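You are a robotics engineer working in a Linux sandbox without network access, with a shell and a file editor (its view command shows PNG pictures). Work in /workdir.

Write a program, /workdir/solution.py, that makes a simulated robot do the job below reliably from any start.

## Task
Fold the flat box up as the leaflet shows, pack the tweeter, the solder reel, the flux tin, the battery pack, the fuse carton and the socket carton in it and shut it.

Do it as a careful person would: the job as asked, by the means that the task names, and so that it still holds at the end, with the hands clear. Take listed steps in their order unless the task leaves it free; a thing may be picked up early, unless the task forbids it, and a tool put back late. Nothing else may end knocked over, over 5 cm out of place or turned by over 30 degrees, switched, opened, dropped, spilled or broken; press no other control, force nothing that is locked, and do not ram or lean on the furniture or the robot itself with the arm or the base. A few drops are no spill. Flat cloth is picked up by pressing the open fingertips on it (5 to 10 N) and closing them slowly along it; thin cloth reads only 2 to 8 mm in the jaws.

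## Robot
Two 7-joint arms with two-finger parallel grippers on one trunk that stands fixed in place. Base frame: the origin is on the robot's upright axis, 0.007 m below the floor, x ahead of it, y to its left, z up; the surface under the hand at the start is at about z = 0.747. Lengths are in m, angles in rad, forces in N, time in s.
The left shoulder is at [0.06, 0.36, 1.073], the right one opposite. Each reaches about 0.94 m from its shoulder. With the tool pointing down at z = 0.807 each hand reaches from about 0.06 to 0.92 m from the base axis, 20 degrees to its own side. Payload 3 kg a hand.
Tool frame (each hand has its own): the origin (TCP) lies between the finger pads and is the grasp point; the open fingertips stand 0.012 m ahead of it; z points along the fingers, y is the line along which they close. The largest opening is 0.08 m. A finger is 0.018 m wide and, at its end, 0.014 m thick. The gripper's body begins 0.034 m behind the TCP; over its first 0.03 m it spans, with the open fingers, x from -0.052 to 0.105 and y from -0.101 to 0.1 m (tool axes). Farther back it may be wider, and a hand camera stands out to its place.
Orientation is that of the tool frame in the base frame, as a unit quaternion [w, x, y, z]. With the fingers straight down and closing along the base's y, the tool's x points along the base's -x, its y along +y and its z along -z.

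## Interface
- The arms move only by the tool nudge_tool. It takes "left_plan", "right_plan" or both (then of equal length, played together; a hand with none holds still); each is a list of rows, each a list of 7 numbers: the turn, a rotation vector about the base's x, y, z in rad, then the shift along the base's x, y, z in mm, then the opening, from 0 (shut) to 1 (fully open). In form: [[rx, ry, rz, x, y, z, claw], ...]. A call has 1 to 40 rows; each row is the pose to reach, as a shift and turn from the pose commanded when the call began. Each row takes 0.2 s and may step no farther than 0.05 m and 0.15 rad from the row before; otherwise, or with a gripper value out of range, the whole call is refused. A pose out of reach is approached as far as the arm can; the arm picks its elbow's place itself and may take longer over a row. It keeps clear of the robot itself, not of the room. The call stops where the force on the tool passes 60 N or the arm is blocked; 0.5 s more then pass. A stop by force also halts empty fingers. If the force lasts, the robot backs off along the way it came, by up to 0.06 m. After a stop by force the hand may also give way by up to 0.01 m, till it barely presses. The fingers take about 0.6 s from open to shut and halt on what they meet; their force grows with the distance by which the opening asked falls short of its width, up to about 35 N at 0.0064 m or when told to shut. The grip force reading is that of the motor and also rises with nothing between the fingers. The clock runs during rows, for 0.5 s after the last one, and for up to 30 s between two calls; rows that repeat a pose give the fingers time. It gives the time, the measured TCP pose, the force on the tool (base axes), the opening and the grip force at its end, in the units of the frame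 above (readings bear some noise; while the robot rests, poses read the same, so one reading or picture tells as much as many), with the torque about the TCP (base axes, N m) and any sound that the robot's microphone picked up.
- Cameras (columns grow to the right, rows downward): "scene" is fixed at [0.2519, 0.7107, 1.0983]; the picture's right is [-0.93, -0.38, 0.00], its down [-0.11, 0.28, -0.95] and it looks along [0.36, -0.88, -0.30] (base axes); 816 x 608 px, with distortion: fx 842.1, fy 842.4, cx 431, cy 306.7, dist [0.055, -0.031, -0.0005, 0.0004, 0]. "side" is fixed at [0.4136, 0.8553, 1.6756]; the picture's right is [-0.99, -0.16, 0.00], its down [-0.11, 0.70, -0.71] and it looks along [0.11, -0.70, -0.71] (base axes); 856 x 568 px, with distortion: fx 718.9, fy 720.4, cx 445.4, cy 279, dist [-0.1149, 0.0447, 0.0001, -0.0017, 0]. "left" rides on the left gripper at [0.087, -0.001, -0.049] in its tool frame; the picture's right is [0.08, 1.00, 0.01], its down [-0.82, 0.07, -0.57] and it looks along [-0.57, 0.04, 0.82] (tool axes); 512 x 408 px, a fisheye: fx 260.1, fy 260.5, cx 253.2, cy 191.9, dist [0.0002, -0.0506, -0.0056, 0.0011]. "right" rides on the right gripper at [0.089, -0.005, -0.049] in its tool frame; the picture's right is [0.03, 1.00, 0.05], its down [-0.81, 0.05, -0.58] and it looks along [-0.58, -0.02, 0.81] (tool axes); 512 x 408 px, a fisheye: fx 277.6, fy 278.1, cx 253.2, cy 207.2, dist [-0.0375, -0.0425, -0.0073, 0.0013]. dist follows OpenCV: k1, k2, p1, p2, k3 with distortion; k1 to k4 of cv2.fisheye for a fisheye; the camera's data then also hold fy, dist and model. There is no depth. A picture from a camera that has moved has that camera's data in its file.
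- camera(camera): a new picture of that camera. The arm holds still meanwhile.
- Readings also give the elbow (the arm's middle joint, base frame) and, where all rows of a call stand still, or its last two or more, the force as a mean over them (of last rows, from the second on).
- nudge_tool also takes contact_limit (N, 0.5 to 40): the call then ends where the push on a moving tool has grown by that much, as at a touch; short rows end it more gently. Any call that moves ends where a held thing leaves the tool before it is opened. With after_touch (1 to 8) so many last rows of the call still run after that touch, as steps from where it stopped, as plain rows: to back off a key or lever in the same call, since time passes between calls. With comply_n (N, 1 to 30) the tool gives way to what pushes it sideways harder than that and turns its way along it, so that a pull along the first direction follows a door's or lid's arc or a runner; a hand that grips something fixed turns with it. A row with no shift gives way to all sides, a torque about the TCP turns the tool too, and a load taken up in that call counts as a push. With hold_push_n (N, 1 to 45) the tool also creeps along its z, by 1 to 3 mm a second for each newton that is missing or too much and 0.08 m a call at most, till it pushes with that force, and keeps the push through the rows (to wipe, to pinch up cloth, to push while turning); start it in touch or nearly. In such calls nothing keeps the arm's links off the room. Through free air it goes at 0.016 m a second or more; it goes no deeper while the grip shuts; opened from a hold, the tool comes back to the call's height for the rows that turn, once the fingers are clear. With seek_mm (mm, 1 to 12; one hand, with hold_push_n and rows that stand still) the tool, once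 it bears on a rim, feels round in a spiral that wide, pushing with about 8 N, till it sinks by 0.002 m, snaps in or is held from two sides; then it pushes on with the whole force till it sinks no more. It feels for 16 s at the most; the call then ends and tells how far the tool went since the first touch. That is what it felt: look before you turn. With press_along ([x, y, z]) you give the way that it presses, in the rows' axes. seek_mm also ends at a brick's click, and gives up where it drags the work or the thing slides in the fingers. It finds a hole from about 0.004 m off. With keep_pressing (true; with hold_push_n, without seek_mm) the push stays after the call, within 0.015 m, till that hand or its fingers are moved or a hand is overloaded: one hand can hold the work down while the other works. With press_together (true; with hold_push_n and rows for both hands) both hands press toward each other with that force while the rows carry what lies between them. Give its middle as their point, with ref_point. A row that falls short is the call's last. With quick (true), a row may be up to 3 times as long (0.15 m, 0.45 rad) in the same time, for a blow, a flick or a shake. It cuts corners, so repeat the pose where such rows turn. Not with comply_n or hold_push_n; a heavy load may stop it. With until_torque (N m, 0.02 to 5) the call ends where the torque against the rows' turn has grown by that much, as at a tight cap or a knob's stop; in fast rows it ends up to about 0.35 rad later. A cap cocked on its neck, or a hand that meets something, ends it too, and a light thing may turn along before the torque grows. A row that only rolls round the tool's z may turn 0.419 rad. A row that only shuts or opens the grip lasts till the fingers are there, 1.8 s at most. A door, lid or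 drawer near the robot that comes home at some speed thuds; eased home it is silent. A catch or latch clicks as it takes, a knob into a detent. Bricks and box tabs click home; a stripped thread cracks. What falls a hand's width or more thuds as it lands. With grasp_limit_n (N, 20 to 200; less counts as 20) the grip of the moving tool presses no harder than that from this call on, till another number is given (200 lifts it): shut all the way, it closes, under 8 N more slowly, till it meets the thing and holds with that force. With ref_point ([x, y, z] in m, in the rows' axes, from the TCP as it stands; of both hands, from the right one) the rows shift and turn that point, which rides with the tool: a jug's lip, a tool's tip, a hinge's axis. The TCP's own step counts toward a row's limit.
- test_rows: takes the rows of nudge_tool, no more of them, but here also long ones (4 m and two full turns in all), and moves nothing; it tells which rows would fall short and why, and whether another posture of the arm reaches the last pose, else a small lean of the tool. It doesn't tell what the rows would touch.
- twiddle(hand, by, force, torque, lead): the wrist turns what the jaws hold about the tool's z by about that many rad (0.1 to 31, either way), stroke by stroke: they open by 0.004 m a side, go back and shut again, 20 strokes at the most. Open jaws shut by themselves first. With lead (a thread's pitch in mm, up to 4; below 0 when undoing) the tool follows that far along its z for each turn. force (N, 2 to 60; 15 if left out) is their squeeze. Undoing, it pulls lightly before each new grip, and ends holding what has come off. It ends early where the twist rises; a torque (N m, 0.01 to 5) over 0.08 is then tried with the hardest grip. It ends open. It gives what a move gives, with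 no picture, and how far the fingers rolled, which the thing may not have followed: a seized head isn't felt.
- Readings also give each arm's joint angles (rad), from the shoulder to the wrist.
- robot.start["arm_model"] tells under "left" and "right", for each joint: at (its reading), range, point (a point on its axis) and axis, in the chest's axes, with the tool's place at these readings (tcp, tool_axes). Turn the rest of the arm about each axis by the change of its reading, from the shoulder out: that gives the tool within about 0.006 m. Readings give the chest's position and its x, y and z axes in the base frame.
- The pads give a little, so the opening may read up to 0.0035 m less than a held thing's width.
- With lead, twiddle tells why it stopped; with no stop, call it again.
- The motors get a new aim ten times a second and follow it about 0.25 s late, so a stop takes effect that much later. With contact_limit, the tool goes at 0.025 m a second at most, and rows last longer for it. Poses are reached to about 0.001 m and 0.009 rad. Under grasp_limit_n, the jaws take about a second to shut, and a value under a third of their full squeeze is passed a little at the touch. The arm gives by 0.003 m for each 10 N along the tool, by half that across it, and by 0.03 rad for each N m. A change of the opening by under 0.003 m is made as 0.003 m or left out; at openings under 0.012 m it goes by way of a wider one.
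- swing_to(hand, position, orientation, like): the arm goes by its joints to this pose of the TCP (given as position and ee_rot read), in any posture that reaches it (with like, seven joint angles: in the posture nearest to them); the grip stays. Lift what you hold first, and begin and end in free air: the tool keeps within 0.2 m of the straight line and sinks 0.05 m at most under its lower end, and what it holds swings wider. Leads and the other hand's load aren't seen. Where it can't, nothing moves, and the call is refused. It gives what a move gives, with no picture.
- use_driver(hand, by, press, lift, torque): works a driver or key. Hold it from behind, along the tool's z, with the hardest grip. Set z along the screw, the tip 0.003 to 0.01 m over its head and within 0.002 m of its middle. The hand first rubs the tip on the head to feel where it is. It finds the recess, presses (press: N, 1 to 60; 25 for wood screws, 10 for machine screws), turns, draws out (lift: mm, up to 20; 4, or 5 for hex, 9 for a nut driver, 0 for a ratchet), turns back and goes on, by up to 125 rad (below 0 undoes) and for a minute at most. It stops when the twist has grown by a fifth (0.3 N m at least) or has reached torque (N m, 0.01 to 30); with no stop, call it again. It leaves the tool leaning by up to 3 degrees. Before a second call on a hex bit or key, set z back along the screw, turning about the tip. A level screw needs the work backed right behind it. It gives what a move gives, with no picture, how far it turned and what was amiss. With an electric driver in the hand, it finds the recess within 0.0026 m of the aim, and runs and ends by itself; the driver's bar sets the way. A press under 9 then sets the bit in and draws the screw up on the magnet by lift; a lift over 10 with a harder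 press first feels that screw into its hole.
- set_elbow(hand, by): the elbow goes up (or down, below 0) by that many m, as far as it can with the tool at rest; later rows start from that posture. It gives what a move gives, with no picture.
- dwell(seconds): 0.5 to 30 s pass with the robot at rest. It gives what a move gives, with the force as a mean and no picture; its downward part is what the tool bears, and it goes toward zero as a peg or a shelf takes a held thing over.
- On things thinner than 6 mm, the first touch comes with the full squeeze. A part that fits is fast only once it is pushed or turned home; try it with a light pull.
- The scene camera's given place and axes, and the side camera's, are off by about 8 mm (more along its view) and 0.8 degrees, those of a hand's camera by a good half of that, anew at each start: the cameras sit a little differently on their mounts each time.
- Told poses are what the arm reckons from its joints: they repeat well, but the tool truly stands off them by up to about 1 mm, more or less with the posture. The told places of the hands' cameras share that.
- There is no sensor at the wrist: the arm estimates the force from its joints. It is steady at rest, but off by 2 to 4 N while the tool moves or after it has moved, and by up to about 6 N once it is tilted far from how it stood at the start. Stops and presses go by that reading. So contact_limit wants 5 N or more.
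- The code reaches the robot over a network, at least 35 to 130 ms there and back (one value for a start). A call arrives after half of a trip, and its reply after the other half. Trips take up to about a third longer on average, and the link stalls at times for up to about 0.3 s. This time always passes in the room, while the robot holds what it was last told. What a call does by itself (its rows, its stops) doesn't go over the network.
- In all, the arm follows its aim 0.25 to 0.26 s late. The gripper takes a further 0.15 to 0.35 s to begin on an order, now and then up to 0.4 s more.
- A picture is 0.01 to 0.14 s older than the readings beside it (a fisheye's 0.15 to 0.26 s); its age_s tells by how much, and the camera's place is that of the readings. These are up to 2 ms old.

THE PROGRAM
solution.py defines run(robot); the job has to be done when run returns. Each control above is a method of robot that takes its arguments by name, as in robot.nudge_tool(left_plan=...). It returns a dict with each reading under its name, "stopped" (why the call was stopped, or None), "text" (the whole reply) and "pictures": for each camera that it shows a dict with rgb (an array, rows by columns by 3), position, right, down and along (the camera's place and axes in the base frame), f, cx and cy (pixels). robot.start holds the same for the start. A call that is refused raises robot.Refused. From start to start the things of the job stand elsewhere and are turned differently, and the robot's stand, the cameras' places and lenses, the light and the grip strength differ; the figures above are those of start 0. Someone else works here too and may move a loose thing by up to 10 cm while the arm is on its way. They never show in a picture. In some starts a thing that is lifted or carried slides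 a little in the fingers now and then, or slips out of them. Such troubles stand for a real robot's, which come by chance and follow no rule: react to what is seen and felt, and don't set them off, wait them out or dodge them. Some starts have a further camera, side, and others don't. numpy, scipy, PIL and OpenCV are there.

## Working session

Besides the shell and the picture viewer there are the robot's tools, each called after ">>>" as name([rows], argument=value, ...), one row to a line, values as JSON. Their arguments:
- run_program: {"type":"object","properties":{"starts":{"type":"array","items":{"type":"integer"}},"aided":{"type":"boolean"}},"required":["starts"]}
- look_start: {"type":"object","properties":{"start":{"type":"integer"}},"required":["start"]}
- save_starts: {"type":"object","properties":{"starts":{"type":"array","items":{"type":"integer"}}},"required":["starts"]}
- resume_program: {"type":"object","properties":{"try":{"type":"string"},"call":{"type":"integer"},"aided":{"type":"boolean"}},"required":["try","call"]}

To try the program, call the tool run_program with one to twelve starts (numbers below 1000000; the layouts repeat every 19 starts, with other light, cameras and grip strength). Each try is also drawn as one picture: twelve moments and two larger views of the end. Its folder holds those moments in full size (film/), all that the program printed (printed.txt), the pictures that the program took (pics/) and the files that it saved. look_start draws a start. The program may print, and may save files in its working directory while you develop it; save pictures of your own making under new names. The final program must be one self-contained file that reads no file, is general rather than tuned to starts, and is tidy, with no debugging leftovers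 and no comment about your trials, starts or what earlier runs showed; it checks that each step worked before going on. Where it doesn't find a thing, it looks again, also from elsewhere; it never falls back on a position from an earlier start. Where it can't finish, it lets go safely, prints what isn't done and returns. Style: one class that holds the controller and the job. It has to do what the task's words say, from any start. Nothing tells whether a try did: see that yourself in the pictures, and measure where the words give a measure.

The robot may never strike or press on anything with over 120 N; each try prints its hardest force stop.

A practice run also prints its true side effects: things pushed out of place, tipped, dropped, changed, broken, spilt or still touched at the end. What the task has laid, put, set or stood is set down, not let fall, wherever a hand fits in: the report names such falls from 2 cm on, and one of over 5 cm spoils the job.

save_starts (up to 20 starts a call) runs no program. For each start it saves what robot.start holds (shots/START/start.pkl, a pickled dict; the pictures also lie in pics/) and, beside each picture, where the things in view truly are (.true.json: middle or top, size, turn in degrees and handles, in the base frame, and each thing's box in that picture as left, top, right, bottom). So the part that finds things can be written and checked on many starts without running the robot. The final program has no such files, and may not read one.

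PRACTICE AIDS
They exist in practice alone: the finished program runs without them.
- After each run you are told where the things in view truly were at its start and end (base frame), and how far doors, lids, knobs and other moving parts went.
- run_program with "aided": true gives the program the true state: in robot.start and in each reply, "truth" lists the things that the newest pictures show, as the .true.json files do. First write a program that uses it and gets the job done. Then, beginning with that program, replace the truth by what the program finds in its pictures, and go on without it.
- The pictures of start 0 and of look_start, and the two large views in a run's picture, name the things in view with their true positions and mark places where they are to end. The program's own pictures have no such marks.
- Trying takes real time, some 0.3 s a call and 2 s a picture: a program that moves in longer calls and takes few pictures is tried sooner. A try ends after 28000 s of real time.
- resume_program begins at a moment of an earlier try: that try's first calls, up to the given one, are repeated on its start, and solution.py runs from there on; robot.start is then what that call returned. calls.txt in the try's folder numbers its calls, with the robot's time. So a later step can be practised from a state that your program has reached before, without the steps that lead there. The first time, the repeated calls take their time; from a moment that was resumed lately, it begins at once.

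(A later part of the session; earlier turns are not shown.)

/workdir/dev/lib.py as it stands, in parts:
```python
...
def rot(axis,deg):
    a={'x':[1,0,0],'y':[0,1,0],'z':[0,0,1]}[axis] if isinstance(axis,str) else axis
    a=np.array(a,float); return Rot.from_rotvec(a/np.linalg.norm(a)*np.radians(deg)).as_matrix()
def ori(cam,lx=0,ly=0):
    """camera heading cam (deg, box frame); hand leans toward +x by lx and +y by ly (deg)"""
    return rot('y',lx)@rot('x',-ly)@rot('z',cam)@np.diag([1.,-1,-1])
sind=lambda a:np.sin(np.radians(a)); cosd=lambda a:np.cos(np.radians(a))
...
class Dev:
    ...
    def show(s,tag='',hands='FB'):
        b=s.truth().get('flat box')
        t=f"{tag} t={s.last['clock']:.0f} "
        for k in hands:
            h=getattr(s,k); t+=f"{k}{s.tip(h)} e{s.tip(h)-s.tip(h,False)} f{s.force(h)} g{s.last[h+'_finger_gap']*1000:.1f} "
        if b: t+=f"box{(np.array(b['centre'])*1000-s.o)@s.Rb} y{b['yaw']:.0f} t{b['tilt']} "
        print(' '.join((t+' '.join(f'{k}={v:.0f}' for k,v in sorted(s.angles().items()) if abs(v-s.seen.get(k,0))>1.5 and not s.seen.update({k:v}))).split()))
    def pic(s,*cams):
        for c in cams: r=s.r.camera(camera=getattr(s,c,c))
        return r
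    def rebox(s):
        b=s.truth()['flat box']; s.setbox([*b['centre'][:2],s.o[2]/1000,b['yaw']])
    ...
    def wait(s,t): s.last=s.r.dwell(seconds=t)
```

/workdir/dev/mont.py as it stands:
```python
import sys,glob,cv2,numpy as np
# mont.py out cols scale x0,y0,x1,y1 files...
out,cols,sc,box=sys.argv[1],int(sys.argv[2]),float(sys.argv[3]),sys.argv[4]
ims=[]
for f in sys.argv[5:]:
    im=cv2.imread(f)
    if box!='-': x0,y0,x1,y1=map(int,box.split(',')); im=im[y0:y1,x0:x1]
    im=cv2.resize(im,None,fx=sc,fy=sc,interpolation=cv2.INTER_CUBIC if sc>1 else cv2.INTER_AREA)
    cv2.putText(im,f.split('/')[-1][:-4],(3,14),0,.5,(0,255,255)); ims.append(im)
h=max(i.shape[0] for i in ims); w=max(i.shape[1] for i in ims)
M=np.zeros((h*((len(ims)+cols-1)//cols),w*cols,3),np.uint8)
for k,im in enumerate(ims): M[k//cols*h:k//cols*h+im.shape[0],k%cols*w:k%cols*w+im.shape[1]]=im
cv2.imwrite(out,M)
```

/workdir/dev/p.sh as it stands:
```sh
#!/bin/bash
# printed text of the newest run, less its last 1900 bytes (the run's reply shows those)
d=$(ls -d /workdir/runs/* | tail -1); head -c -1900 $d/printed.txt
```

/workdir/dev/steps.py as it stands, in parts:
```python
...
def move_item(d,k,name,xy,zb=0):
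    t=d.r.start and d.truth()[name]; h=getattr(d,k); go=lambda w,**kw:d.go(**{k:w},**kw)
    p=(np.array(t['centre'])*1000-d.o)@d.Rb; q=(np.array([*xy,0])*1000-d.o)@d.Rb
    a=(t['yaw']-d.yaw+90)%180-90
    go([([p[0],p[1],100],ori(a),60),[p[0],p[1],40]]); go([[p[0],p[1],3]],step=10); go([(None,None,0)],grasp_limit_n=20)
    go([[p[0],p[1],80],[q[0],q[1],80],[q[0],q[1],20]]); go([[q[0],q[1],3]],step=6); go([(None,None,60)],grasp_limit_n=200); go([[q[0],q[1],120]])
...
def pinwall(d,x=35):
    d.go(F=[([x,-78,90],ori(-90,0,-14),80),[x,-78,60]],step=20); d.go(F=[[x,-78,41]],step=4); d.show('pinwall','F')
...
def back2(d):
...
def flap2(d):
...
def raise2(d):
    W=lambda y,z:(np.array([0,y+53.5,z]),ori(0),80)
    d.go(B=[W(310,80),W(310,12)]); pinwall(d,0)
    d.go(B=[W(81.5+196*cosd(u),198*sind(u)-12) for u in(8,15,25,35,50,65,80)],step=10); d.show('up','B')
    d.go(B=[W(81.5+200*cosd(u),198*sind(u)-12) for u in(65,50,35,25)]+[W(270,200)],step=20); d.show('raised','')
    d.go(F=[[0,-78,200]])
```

>>> resume_program(try="042_start3", call=90, aided=true)

```text
start 3: the program ran to its end; ended at 315 s after 51 calls; force stops 0; side effects: none; picture: runs/044_start3/film.png
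truly, at the start (base frame, m): flat box middle [0.514, 0.082, 0.746], turned 175.0 degrees; tweeter middle [0.592, 0.393, 0.756], turned -35.0 degrees; flat box inside top [0.514, 0.08, 0.748], turned 175.0 degrees; solder reel middle [0.49, 0.442, 0.755], turned 116.0 degrees; flux tin middle [0.684, -0.208, 0.753], turned 71.0 degrees; battery pack middle [0.442, 0.356, 0.753], turned 163.0 degrees; fuse carton middle [0.537, -0.282, 0.754], turned 49.0 degrees; socket carton middle [0.517, -0.361, 0.755], turned 120.0 degrees; flat box left lid wing middle [0.605, -0.133, 0.746], turned to 0.0 degrees (shut 90.0, open 0.0); flat box lid flap middle [0.488, -0.215, 0.746], turned to 0.0 degrees (shut 90.0, open 0.0); flat box lid middle [0.496, -0.121, 0.746], turned to 0.0 degrees (shut 90.0, open 0.0); flat box inner wall middle [0.528, 0.237, 0.746], turned to 0.0 degrees (shut 90.0, open 0.0); flat box right front ear middle [0.405, 0.199, 0.746], turned to -0.0 degrees (shut 90.0, open 0.0); flat box wall top middle [0.526, 0.211, 0.746], turned to -0.0 degrees (shut 90.0, open 0.0); flat box left back ear middle [0.624, -0.032, 0.746], turned to 0.0 degrees (shut 90.0, open 0.0); flat box front wall middle [0.524, 0.186, 0.746], turned to -0.0 degrees (shut 90.0, open 0.0)
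truly, at the end (base frame, m): flat box middle [0.507, 0.072, 0.746], turned -178.0 degrees; tweeter middle [0.592, 0.393, 0.756], turned -35.0 degrees; flat box inside top [0.507, 0.071, 0.748], turned -178.0 degrees; solder reel middle [0.49, 0.442, 0.755], turned 116.0 degrees; flux tin middle [0.684, -0.208, 0.753], turned 71.0 degrees; battery pack middle [0.681, 0.3, 0.753], turned 163.0 degrees; fuse carton middle [0.628, -0.32, 0.761], turned 40.0 degrees; socket carton middle [0.42, -0.36, 0.755], turned 120.0 degrees; flat box lid flap middle [0.515, -0.203, 0.813], turned to 57.5 degrees (shut 90.0, open 0.0); flat box wall top middle [0.505, 0.151, 0.792], turned to 79.9 degrees (shut 90.0, open 0.0); flat box inner wall middle [0.505, 0.147, 0.77], turned to 99.1 degrees (shut 90.0, open 0.0); flat box front wall middle [0.505, 0.154, 0.769], turned to 89.4 degrees (shut 90.0, open 0.0); flat box right front ear middle [0.436, 0.149, 0.77], turned to 89.6 degrees (shut 90.0, open 0.0); flat box left front ear middle [0.573, 0.153, 0.77], turned to 89.6 degrees (shut 90.0, open 0.0); flat box lid middle [0.513, -0.127, 0.771], turned to 18.8 degrees (shut 90.0, open 0.0); flat box right side middle [0.41, 0.07, 0.769], turned to 88.8 degrees (shut 90.0, open 0.0)
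truly, parts that move: flat box left lid wing turns from 90 (shut) to 0 (open) degrees: 0 at the start, -0.4 to 137.6 on the way, 76.6 at the end; flat box lid flap turns from 90 (shut) to 0 (open) degrees: 0 at the start, 0 to 102.4 on the way, 57.5 at the end; flat box lid turns from 90 (shut) to 0 (open) degrees: 0 at the start, -3.7 to 19.3 on the way, 18.8 at the end; flat box inner wall turns from 90 (shut) to 0 (open) degrees: 0 at the start, 0 to 99.2 on the way, 99.1 at the end; flat box right front ear turns from 90 (shut) to 0 (open) degrees: -0 at the start, -0 to 90.6 on the way, 89.6 at the end; flat box wall top turns from 90 (shut) to 0 (open) degrees: -0 at the start, -0 to 79.9 on the way, 79.9 at the end; flat box left back ear turns from 90 (shut) to 0 (open) degrees: 0 at the start, 0 to 93.9 on the way, 93.7 at the end; flat box front wall turns from 90 (shut) to 0 (open) degrees: -0 at the start, -0 to 90.5 on the way, 89.4 at the end
f[ 0.5 -0.7 0.3] g80.0 box[-1. 0. 1.] y-180 t0
60 t=211 B[-111.5 223. 151.3] e[ 0.5 -0.5 -0.7] f[ 0.1 -0.1 -1.6] g80.0 box[-1. 0. 1.] y-180 t0 RBE=95
85 t=213 B[-111.5 146.9 175.6] e[ 0.5 -0.3 -0.7] f[ 0.6 -0.4 -1.5] g80.0 box[-1. 0. 1.] y-180 t0 LBE=94
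120 t=215 B[-111.1 82.5 137.2] e[-0.1 -0.2 -0.2] f[-0.1 -0.2 -1.7] g80.0 box[-1. 0. 1.] y-180 t0
131 t=217 B[-110.9 59.4 124.3] e[ 0.1 -0.5 -0.8] f[-0. -2.5 -1.1] g80.0 box[-1. 0. 1.] y-180 t0
{'flat box wall top': 79.8, 'flat box inner wall': 99.1, 'flat box front wall': 89.9, 'flat box right front ear': 89.7, 'flat box left back ear': 93.9, 'flat box left side': 88.8, 'flat box right side': 88.8, 'flat box right back ear': 95.0}
rest t=221 box[-1. 0. 1.] y-180 t0
flat t=228 B[-30.2 217.5 2.9] e[-0.2 -0.5 1.9] f[ 1. -0.9 3.8] g80.0 box[-1. 0. 1.] y-180 t0
flat rel t=235 box[-1. 0. 1.] y-180 t0
sq t=249 F[183.5 214.3 3.6] e[ 4.5 0.3 -0.4] f[ 8.8 0.5 -0.4] g79.2 B[-181.1 213.9 4.1] e[-2.1 -0.1 0.1] f[-7.6 -0.7 -1.1] g79.2 box[ 2. -0. 15.] y-180 t1 BW=-2 LID=-4
a23 t=252 F[180.9 213.8 10.8] e[12.2 -0.2 -2.3] f[23.2 -0.9 0.4] g77.9 box[ 3. -0. 4.] y180 t1 LID=-1 LW=8 RW=7
a35 t=253 F[179.5 214. 13.6] e[12.2 -0. -2.5] f[24.5 1.5 0.2] g77.7 box[0. 0. 3.] y-180 t1 LW=22 RW=13
a45 t=254 F[175.9 214.1 15.9] e[10.5 0.1 -1.6] f[21.8 -1.4 -0.4] g78.1 box[-1. 0. 4.] y180 t2 BW=-0 LW=38 RW=16
a60 t=255 F[163.4 213.8 17. ] e[ 4.1 -0.2 -0.9] f[ 8.9 0.2 -0.4] g79.2 box[-16. -1. 9.] y-180 t5 LW=99 RW=7
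a75 t=257 F[156.9 213.9 21.5] e[ 4.8 -0.1 -0.2] f[ 9.7 -0.6 -0.5] g79.2 box[-21. -1. 11.] y-180 t5 LW=138
in t=258 F[139.6 214.1 21.8] e[ 1.1 0.1 -0.2] f[3.4 0.2 0.5] g80.0 B[-138.3 213.4 21.7] e[ 0.2 -0.6 -0.3] f[-0.4 -1.1 -0.4] g80.0 box[-37. -3. 1.] y-178 t0 LW=81 RW=3
done t=263 box[-37. -3. 1.] y-178 t0 LW=77
pre t=278 F[ 1.1 149.9 4.6] e[ 0.1 0.9 13.6] f[ 8.1 -7.9 27.8] g80.0 B[ -0. 370.6 0.8] e[-0. 5.1 -1.2] f[-2.3 11.9 -1.4] g78.8 box[0. 0. 1.] y-178 t0 FLAP=2
cycle t=282 F[ -0.4 149.2 4.7] e[-1.3 0.3 13.7] f[ 4.6 -7.2 26.7] g80.0 B[ -1.1 368. 0.2] e[-1.1 2.5 -1.8] f[-2.1 6.6 -3. ] g79.2 box[-1. -1. 1.] y-178 t0 FLAP=10
90 t=287 B[ -0.9 328.2 31.6] e[-0.9 2.1 -1.8] f[-3.3 3.5 -2.5] g79.6 box[-1. -1. 1.] y-178 t0 FLAP=102 LID=1
flap t=295 box[-0. -1. 1.] y-178 t0 FLAP=56
pinwall t=302 F[ 1.6 -78.2 48.8] e[ 1.6 -0.2 7.8] f[ 8.6 -1.8 20.3] g80.0 box[-1. 0. 1.] y-178 t0
up t=309 B[ 0.6 168. 183.2] e[ 0.6 -1. 0.2] f[-1.2 -1.3 -0.2] g80.0 box[-1. -1. 1.] y-178 t0 FLAP=61 LID=19
raised t=314 box[-1. -1. 1.] y-178 t0 FLAP=58
```

```bash
cd /workdir; dev/p.sh; python dev/mont.py dev/a.png 2 0.6 - runs/044_start3/pics/*scene.png
```

```text
pinwall t=192 F[ 1. -77.1 48.9] e[1. 0.9 7.9] f[ 6.5 -2.7 21.7] g80.0 box[0. 0. 1.] y180 t0 FW=90 IW=99 LS=89 RFE=90 RS=89 WT=80
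pre t=198 B[-127.9 314.2 2.6] e[-0.2 0. 0.6] f[0.1 0.7 3.6] g79.8 box[0. 0. 1.] y180 t0
cycle t=202 B[-127.8 314. 2.3] e[-0.2 -0.1 0.3] f[-1.7 0.4 1.4] g79.8 box[0. 0. 1.] y-180 t0
cycle t=207 B[-127.5 312.7 2.4] e[ 0.1 -0.4 0.4] f[-2.2 -1.3 1.8] g80.0 box[-1. 0. 1.] y-180 t0
30 t=209 B[-119.7 290.1 83.2] e[ 0.2 -0.6 -0.3] f[ 0.5 -0.7 0.3] g80.0 box[-1. 0. 1.] y-180 t0
60 t=211 B[-111.5 223. 151.3] e[ 0.5 -0.5 -0.7] f[ 0.1 -0.1 -1.6] g80.0 box[-1. 0. 1.] y-180 t0 RBE=95
85 t=213 B[-111.5 146.9 175.6] e[ 0.5 -0.3 -0.7] f[ 0.6 -0.4 -1.5] g80.0 box[-1. 0. 1.] y-180 t0 LBE=94
120 t=215 B[-111.1 82.5 137.2] e[-0.1 -0.2 -0.2] f[-0.1 -0.2 -1.7] g80.0 box[-1. 0. 1.] y-180 t0
131 t=217 B[-110.9 59.4 124.3] e[ 0.1 -0.5 -0.8] f[-0. -2.5 -1.1] g80.0 box[-1. 0. 1.] y-180 t0
{'flat box wall top': 79.8, 'flat box inner wall': 99.1, 'flat box front wall': 89.9, 'flat box right front ear': 89.7, 'flat box left back ear': 93.9, '
```

View /workdir/dev/a.png

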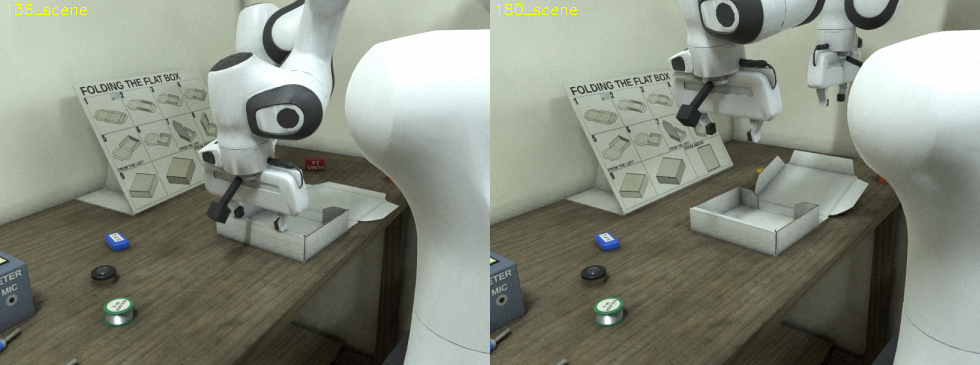

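```bash
cd /workdir
cat >> dev/steps.py <<'E'
def side(d,s,Y,hinge,L,top):
    k,o=('F','B') if s>0 else ('B','F'); E=hinge+L
    def W(s,x,z,a=0,ly=0,yaw=0,dy=0):
        R=rot('z',-s*yaw)@ori(-90*s,-a*s,ly); return (np.array([s*x,Y-s*dy,z])-R@np.array([0,53.5,0.]),R,80)
    go=lambda way,**kw:d.go(**{k:[W(s,*w) for w in way]},**kw)
    P=lambda z:W(-s,36,z,2,10*s,0,20)
    d.go(**{k:[W(s,E+8,100),W(s,E+8,50)],o:[P(100),P(30)]}); d.go(**{o:[P(-9)]},step=5); d.rebox()
    X=E-7
    go([(E+8,10)]); go([(E+8,-1),(X,-1),(X,2)],step=4); d.show('pre')
    for i in range(1): go([(X+1,2,0,0,10),(X+1,2,0,12,10),(X,2,0,12,0),(X+1,2,0,12,-10),(X+1,2,0,-12,-10),(X,2,0,-12,0),(X+1,2,0,-12,10),(X+1,2,0,0,10),(X,2)]); d.show('cyc',k)
    go([(hinge+L*cosd(u)-7,max(2,L*sind(u)-6)) for u in(14,20)],step=3); d.show('20',k)
    go([(hinge+L*cosd(u)-7,L*sind(u)-h) for u,h in((31,6),(45,7),(63,10),(90,12))],step=3); d.show('90'); d.wait(1)
    go([(hinge+10,L-8),(hinge+35,L-8),(hinge+35,100)],step=8); d.go(**{o:[P(30),W(-s,E,100)]},step=15); d.show('done','')
E
cat > solution.py <<'E'
import sys; sys.path.insert(0,'/workdir/dev')
from steps import *
def run(robot):
    d=Dev(robot); d.p[d.F][2]-=7.9
    d.go(F=[[35,-78,70]]); d.last=dict(d.last,truth=robot.camera(camera='side')['truth']); move_item(d,'B','fuse carton',(.74,-.33)); pinwall(d,0)
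    back2(d)
    d.go(F=[[0,-78,100]])
    d.go(F=[([195,0,120],ori(-90),80)],B=[([-195,250,150],ori(90),80)]); d.rebox()
    side(d,1,214,92,38,0); side(d,-1,214,92,38,0); d.rebox()
    flap2(d); d.rebox()
    raise2(d)
    d.pic('scene')
E
```

```text
(no output)
```

>>> resume_program(try="042_start3", call=90, aided=true)

```text
start 3: the program ran to its end; ended at 353 s after 66 calls; force stops 0; side effects: none; picture: runs/045_start3/film.png
truly, at the start (base frame, m): flat box middle [0.514, 0.082, 0.746], turned 175.0 degrees; tweeter middle [0.592, 0.393, 0.756], turned -35.0 degrees; flat box inside top [0.514, 0.08, 0.748], turned 175.0 degrees; solder reel middle [0.49, 0.442, 0.755], turned 116.0 degrees; flux tin middle [0.684, -0.208, 0.753], turned 71.0 degrees; battery pack middle [0.442, 0.356, 0.753], turned 163.0 degrees; fuse carton middle [0.537, -0.282, 0.754], turned 49.0 degrees; socket carton middle [0.517, -0.361, 0.755], turned 120.0 degrees; flat box left lid wing middle [0.605, -0.133, 0.746], turned to 0.0 degrees (shut 90.0, open 0.0); flat box lid flap middle [0.488, -0.215, 0.746], turned to 0.0 degrees (shut 90.0, open 0.0); flat box lid middle [0.496, -0.121, 0.746], turned to 0.0 degrees (shut 90.0, open 0.0); flat box inner wall middle [0.528, 0.237, 0.746], turned to 0.0 degrees (shut 90.0, open 0.0); flat box right front ear middle [0.405, 0.199, 0.746], turned to -0.0 degrees (shut 90.0, open 0.0); flat box wall top middle [0.526, 0.211, 0.746], turned to -0.0 degrees (shut 90.0, open 0.0); flat box left back ear middle [0.624, -0.032, 0.746], turned to 0.0 degrees (shut 90.0, open 0.0); flat box front wall middle [0.524, 0.186, 0.746], turned to -0.0 degrees (shut 90.0, open 0.0)
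truly, at the end (base frame, m): flat box middle [0.472, 0.075, 0.746], turned 180.0 degrees; tweeter middle [0.592, 0.393, 0.756], turned -35.0 degrees; flat box inside top [0.472, 0.073, 0.748], turned 180.0 degrees; solder reel middle [0.49, 0.442, 0.755], turned 116.0 degrees; flux tin middle [0.684, -0.208, 0.753], turned 71.0 degrees; battery pack middle [0.681, 0.3, 0.753], turned 163.0 degrees; fuse carton middle [0.74, -0.33, 0.754], turned 49.0 degrees; socket carton middle [0.42, -0.36, 0.755], turned 120.0 degrees; flat box lid flap middle [0.471, -0.195, 0.833], turned to 57.3 degrees (shut 90.0, open 0.0); flat box wall top middle [0.473, 0.153, 0.792], turned to 80.5 degrees (shut 90.0, open 0.0); flat box inner wall middle [0.473, 0.149, 0.77], turned to 98.5 degrees (shut 90.0, open 0.0); flat box front wall middle [0.473, 0.156, 0.769], turned to 89.4 degrees (shut 90.0, open 0.0); flat box right front ear middle [0.404, 0.153, 0.77], turned to 89.6 degrees (shut 90.0, open 0.0); flat box left front ear middle [0.541, 0.153, 0.77], turned to 89.6 degrees (shut 90.0, open 0.0); flat box lid middle [0.471, -0.122, 0.786], turned to 9.4 degrees (shut 90.0, open 0.0); flat box right side middle [0.375, 0.075, 0.769], turned to 88.8 degrees (shut 90.0, open 0.0)
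truly, parts that move: flat box left lid wing turns from 90 (shut) to 0 (open) degrees: 0 at the start, 0 to 100.9 on the way, 52.9 at the end; flat box lid flap turns from 90 (shut) to 0 (open) degrees: 0 at the start, 0 to 104.1 on the way, 57.3 at the end; flat box lid turns from 90 (shut) to 0 (open) degrees: 0 at the start, 0 to 38.9 on the way, 9.4 at the end; flat box inner wall turns from 90 (shut) to 0 (open) degrees: 0 at the start, 0 to 99.2 on the way, 98.5 at the end; flat box right front ear turns from 90 (shut) to 0 (open) degrees: -0 at the start, -0 to 90.6 on the way, 89.6 at the end; flat box wall top turns from 90 (shut) to 0 (open) degrees: -0 at the start, -0 to 80.5 on the way, 80.5 at the end; flat box left back ear turns from 90 (shut) to 0 (open) degrees: 0 at the start, 0 to 94 on the way, 93.8 at the end; flat box front wall turns from 90 (shut) to 0 (open) degrees: -0 at the start, -0 to 90.6 on the way, 89.4 at the end
.5 -0.6] f[-0.7 0.3 -1.4] g80.0 box[-1. -3. 1.] y-180 t0
120 t=226 B[-111.2 82.6 136.9] e[-0.2 -0.1 -0.5] f[ 1. 2.4 -2.3] g79.8 box[-1. -3. 2.] y-180 t0 LID=26 LW=2
131 t=228 B[-110.9 59.9 124.4] e[ 0.1 0.1 -0.6] f[-0.6 0.1 -0.6] g79.8 box[-1. -3. 2.] y-180 t0 LID=39
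{'flat box wall top': 80.1, 'flat box inner wall': 98.8, 'flat box front wall': 90.6, 'flat box left lid wing': 2.2, 'flat box right front ear': 90.6, 'flat box left back ear': 93.9, 'flat box lid': 38.9, 'flat box lid flap': -0.0}
rest t=232 box[-1. -3. 1.] y-180 t0
flat t=239 B[-29.5 217.7 2.9] e[ 0.5 -0.3 1.9] f[ 0.3 -1.1 4.4] g80.0 box[-1. -3. 1.] y-180 t0 LID=0
flat rel t=246 box[-1. -3. 1.] y-180 t0 LID=4
pre t=258 F[181.5 213.3 0.8] e[ 5. -0.7 -1.2] f[ 9.6 -0.9 -1.4] g79.2 B[-90.1 233.8 3.7] e[-0.6 -0.2 10.8] f[ 6.2 -0.4 25.6] g80.0 box[ 0. 0. 14.] y-180 t7 BW=3 RW=3
cyc t=263 F[179.7 213.8 1.2] e[ 3.2 -0.2 -0.8] f[ 5.6 -1.1 -1.5] g79.6 box[-2. 0. 13.] y-180 t6 RW=7
20 t=264 F[178.8 213.4 5.5] e[ 4.6 -0.6 -1.5] f[ 7. -0.1 -2.6] g79.4 box[-2. 0. 13.] y-180 t6 RW=13
90 t=268 F[142.1 214.6 27.7] e[3.6 0.6 1.7] f[7.6 1.6 2.9] g79.4 B[-91.5 233.8 4. ] e[-2.1 -0.2 11.1] f[ 1.9 -0.7 25.3] g80.0 box[-2. 0. 13.] y-180 t6 RW=95
done t=276 box[-3. -1. 1.] y180 t0 RW=50
pre t=284 F[ 92.7 194.8 4. ] e[ 0.2 0.8 11.1] f[ 8.1 -6.3 24.1] g79.2 B[-180.1 213.5 3.1] e[-3.6 -0.5 1.1] f[-12.5 -1.5 -1.8] g78.8 box[ 0. 0. 14.] y180 t7 LW=5
cyc t=288 B[-178.1 215. 0.7] e[-1.6 1. -1.3] f[-7.4 0.2 -2.5] g79.2 box[-1. 1. 14.] y179 t7 LW=12
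20 t=290 B[-176.8 214.6 5.8] e[-2.6 0.6 -1.2] f[-7.7 1.8 -3.3] g79.2 box[-1. 1. 14.] y179 t7 LW=20
90 t=293 F[ 93. 195.5 4.2] e[ 0.5 1.5 11.3] f[ 7.5 -5.4 24.1] g79.4 B[-139.9 213.3 26.8] e[-1.4 -0.7 0.8] f[-4.2 -0. 2.7] g79.4 box[-1. 1. 14.] y179 t7 LW=100
done t=301 box[-1. -1. 1.] y179 t0 LW=53
pre t=316 F[ 0.9 149.8 4.6] e[ 0.9 0.8 13.6] f[ 9.1 -5.1 30.3] g80.0 B[ 0.6 369.2 0.8] e[ 0.6 3.7 -1.2] f[-1.9 11.5 -0.5] g78.8 box[ 0. 0. 14.] y179 t8 BW=5
cycle t=321 F[ 0.1 149.4 4.5] e[ 0. 0.4 13.5] f[ 7.8 -4.9 30.1] g80.0 B[ -0.1 367.3 0.8] e[-0.1 1.8 -1.2] f[-4.2 8.1 -0.7] g79.2 box[ 0. 0. 14.] y180 t7 FLAP=10
90 t=326 B[ 0.3 326.9 31.7] e[ 0.3 0.8 -1.7] f[-3.2 3.3 -1.9] g79.6 box[ 0. -1. 14.] y180 t7 FLAP=104
flap t=334 box[ 0. -2. 1.] y180 t0 FLAP=56
pinwall t=340 F[ 1. -77.5 48.6] e[1. 0.5 7.6] f[ 4.7 1.7 22.3] g80.0 box[-0. 1. 1.] y180 t0
up t=347 B[ 0.1 168.8 182.7] e[ 0.1 -0.2 -0.3] f[-0.5 -1.4 -0.6] g80.0 box[ 0. -2. 2.] y180 t0 LID=22
raised t=352 box[ 0. -2. 1.] y180 t0
```

```bash
cd /workdir; dev/p.sh; python dev/mont.py dev/a.png 2 0.6 - runs/045_start3/pics/*scene.png
```

```text
pinwall t=204 F[ 1.3 -77.3 48.9] e[1.3 0.7 7.9] f[ 5.9 -0.1 22.6] g80.0 box[0. 0. 1.] y180 t0 FW=89 IW=99 LBE=94 LS=89 RBE=95 RFE=90 RS=89 WT=80
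pre t=209 B[-127.7 317.1 1.1] e[-0.1 3. -0.9] f[-2.9 8. -0.6] g79.2 box[0. 0. 1.] y-180 t0
cycle t=213 B[-128. 315. 1.5] e[-0.4 0.8 -0.5] f[-2.7 1. -1.7] g79.6 box[-0. -3. 1.] y-180 t0
cycle t=218 B[-127.9 314.2 0.7] e[-0.2 1. -1.3] f[-1.8 3. -1.3] g79.6 box[-1. -3. 1.] y-180 t0
30 t=220 B[-120.1 290.6 82.6] e[-0.2 -0. -0.9] f[-2.7 2.5 -0.6] g79.6 box[-1. -3. 1.] y-180 t0
60 t=222 B[-112. 223.3 151.3] e[-0. -0.2 -0.7] f[ 1.3 0.5 -2.3] g80.0 box[-1. -3. 2.] y-180 t0
85 t=224 B[-111.6 146.6 175.7] e[ 0.4 -0.5 -0.6] f[-0.7 0.3 -1.4] g80.0 box[-1. -3. 1.] y-180 t0
120 t=226 B[-111.2 82.6 136.9] e[-0.2 -0.1 -0.5] f[ 1. 2.4 -2.3] g79.8 box[-1. -3. 2.] y-180 t0 LID=26 LW=2
131 t=228 B[-110.9 59.9 124.4] e[ 0.1 0.1 -0.6] f[-0.6 0.1 -0.6] g79.8 box[-1. -3. 2.] y-180 t0 LID=39
{'flat box wall top': 80.1, 'flat box inner wall': 98.8, 'flat box front wall': 90.6, 'flat box left lid wing': 2.2, 'flat box right front ear': 90.6, 'flat box left back ear': 93.9, 'flat box lid': 38.9, 'flat box lid flap': -0.0}
rest t=232 box[-1. -3. 1.] y-180 t0
flat t=239 B[-29.5 217.7 2.9] e[ 0.5 -0.3 1.9] f[ 0.3 -1.1 4.4] 
```

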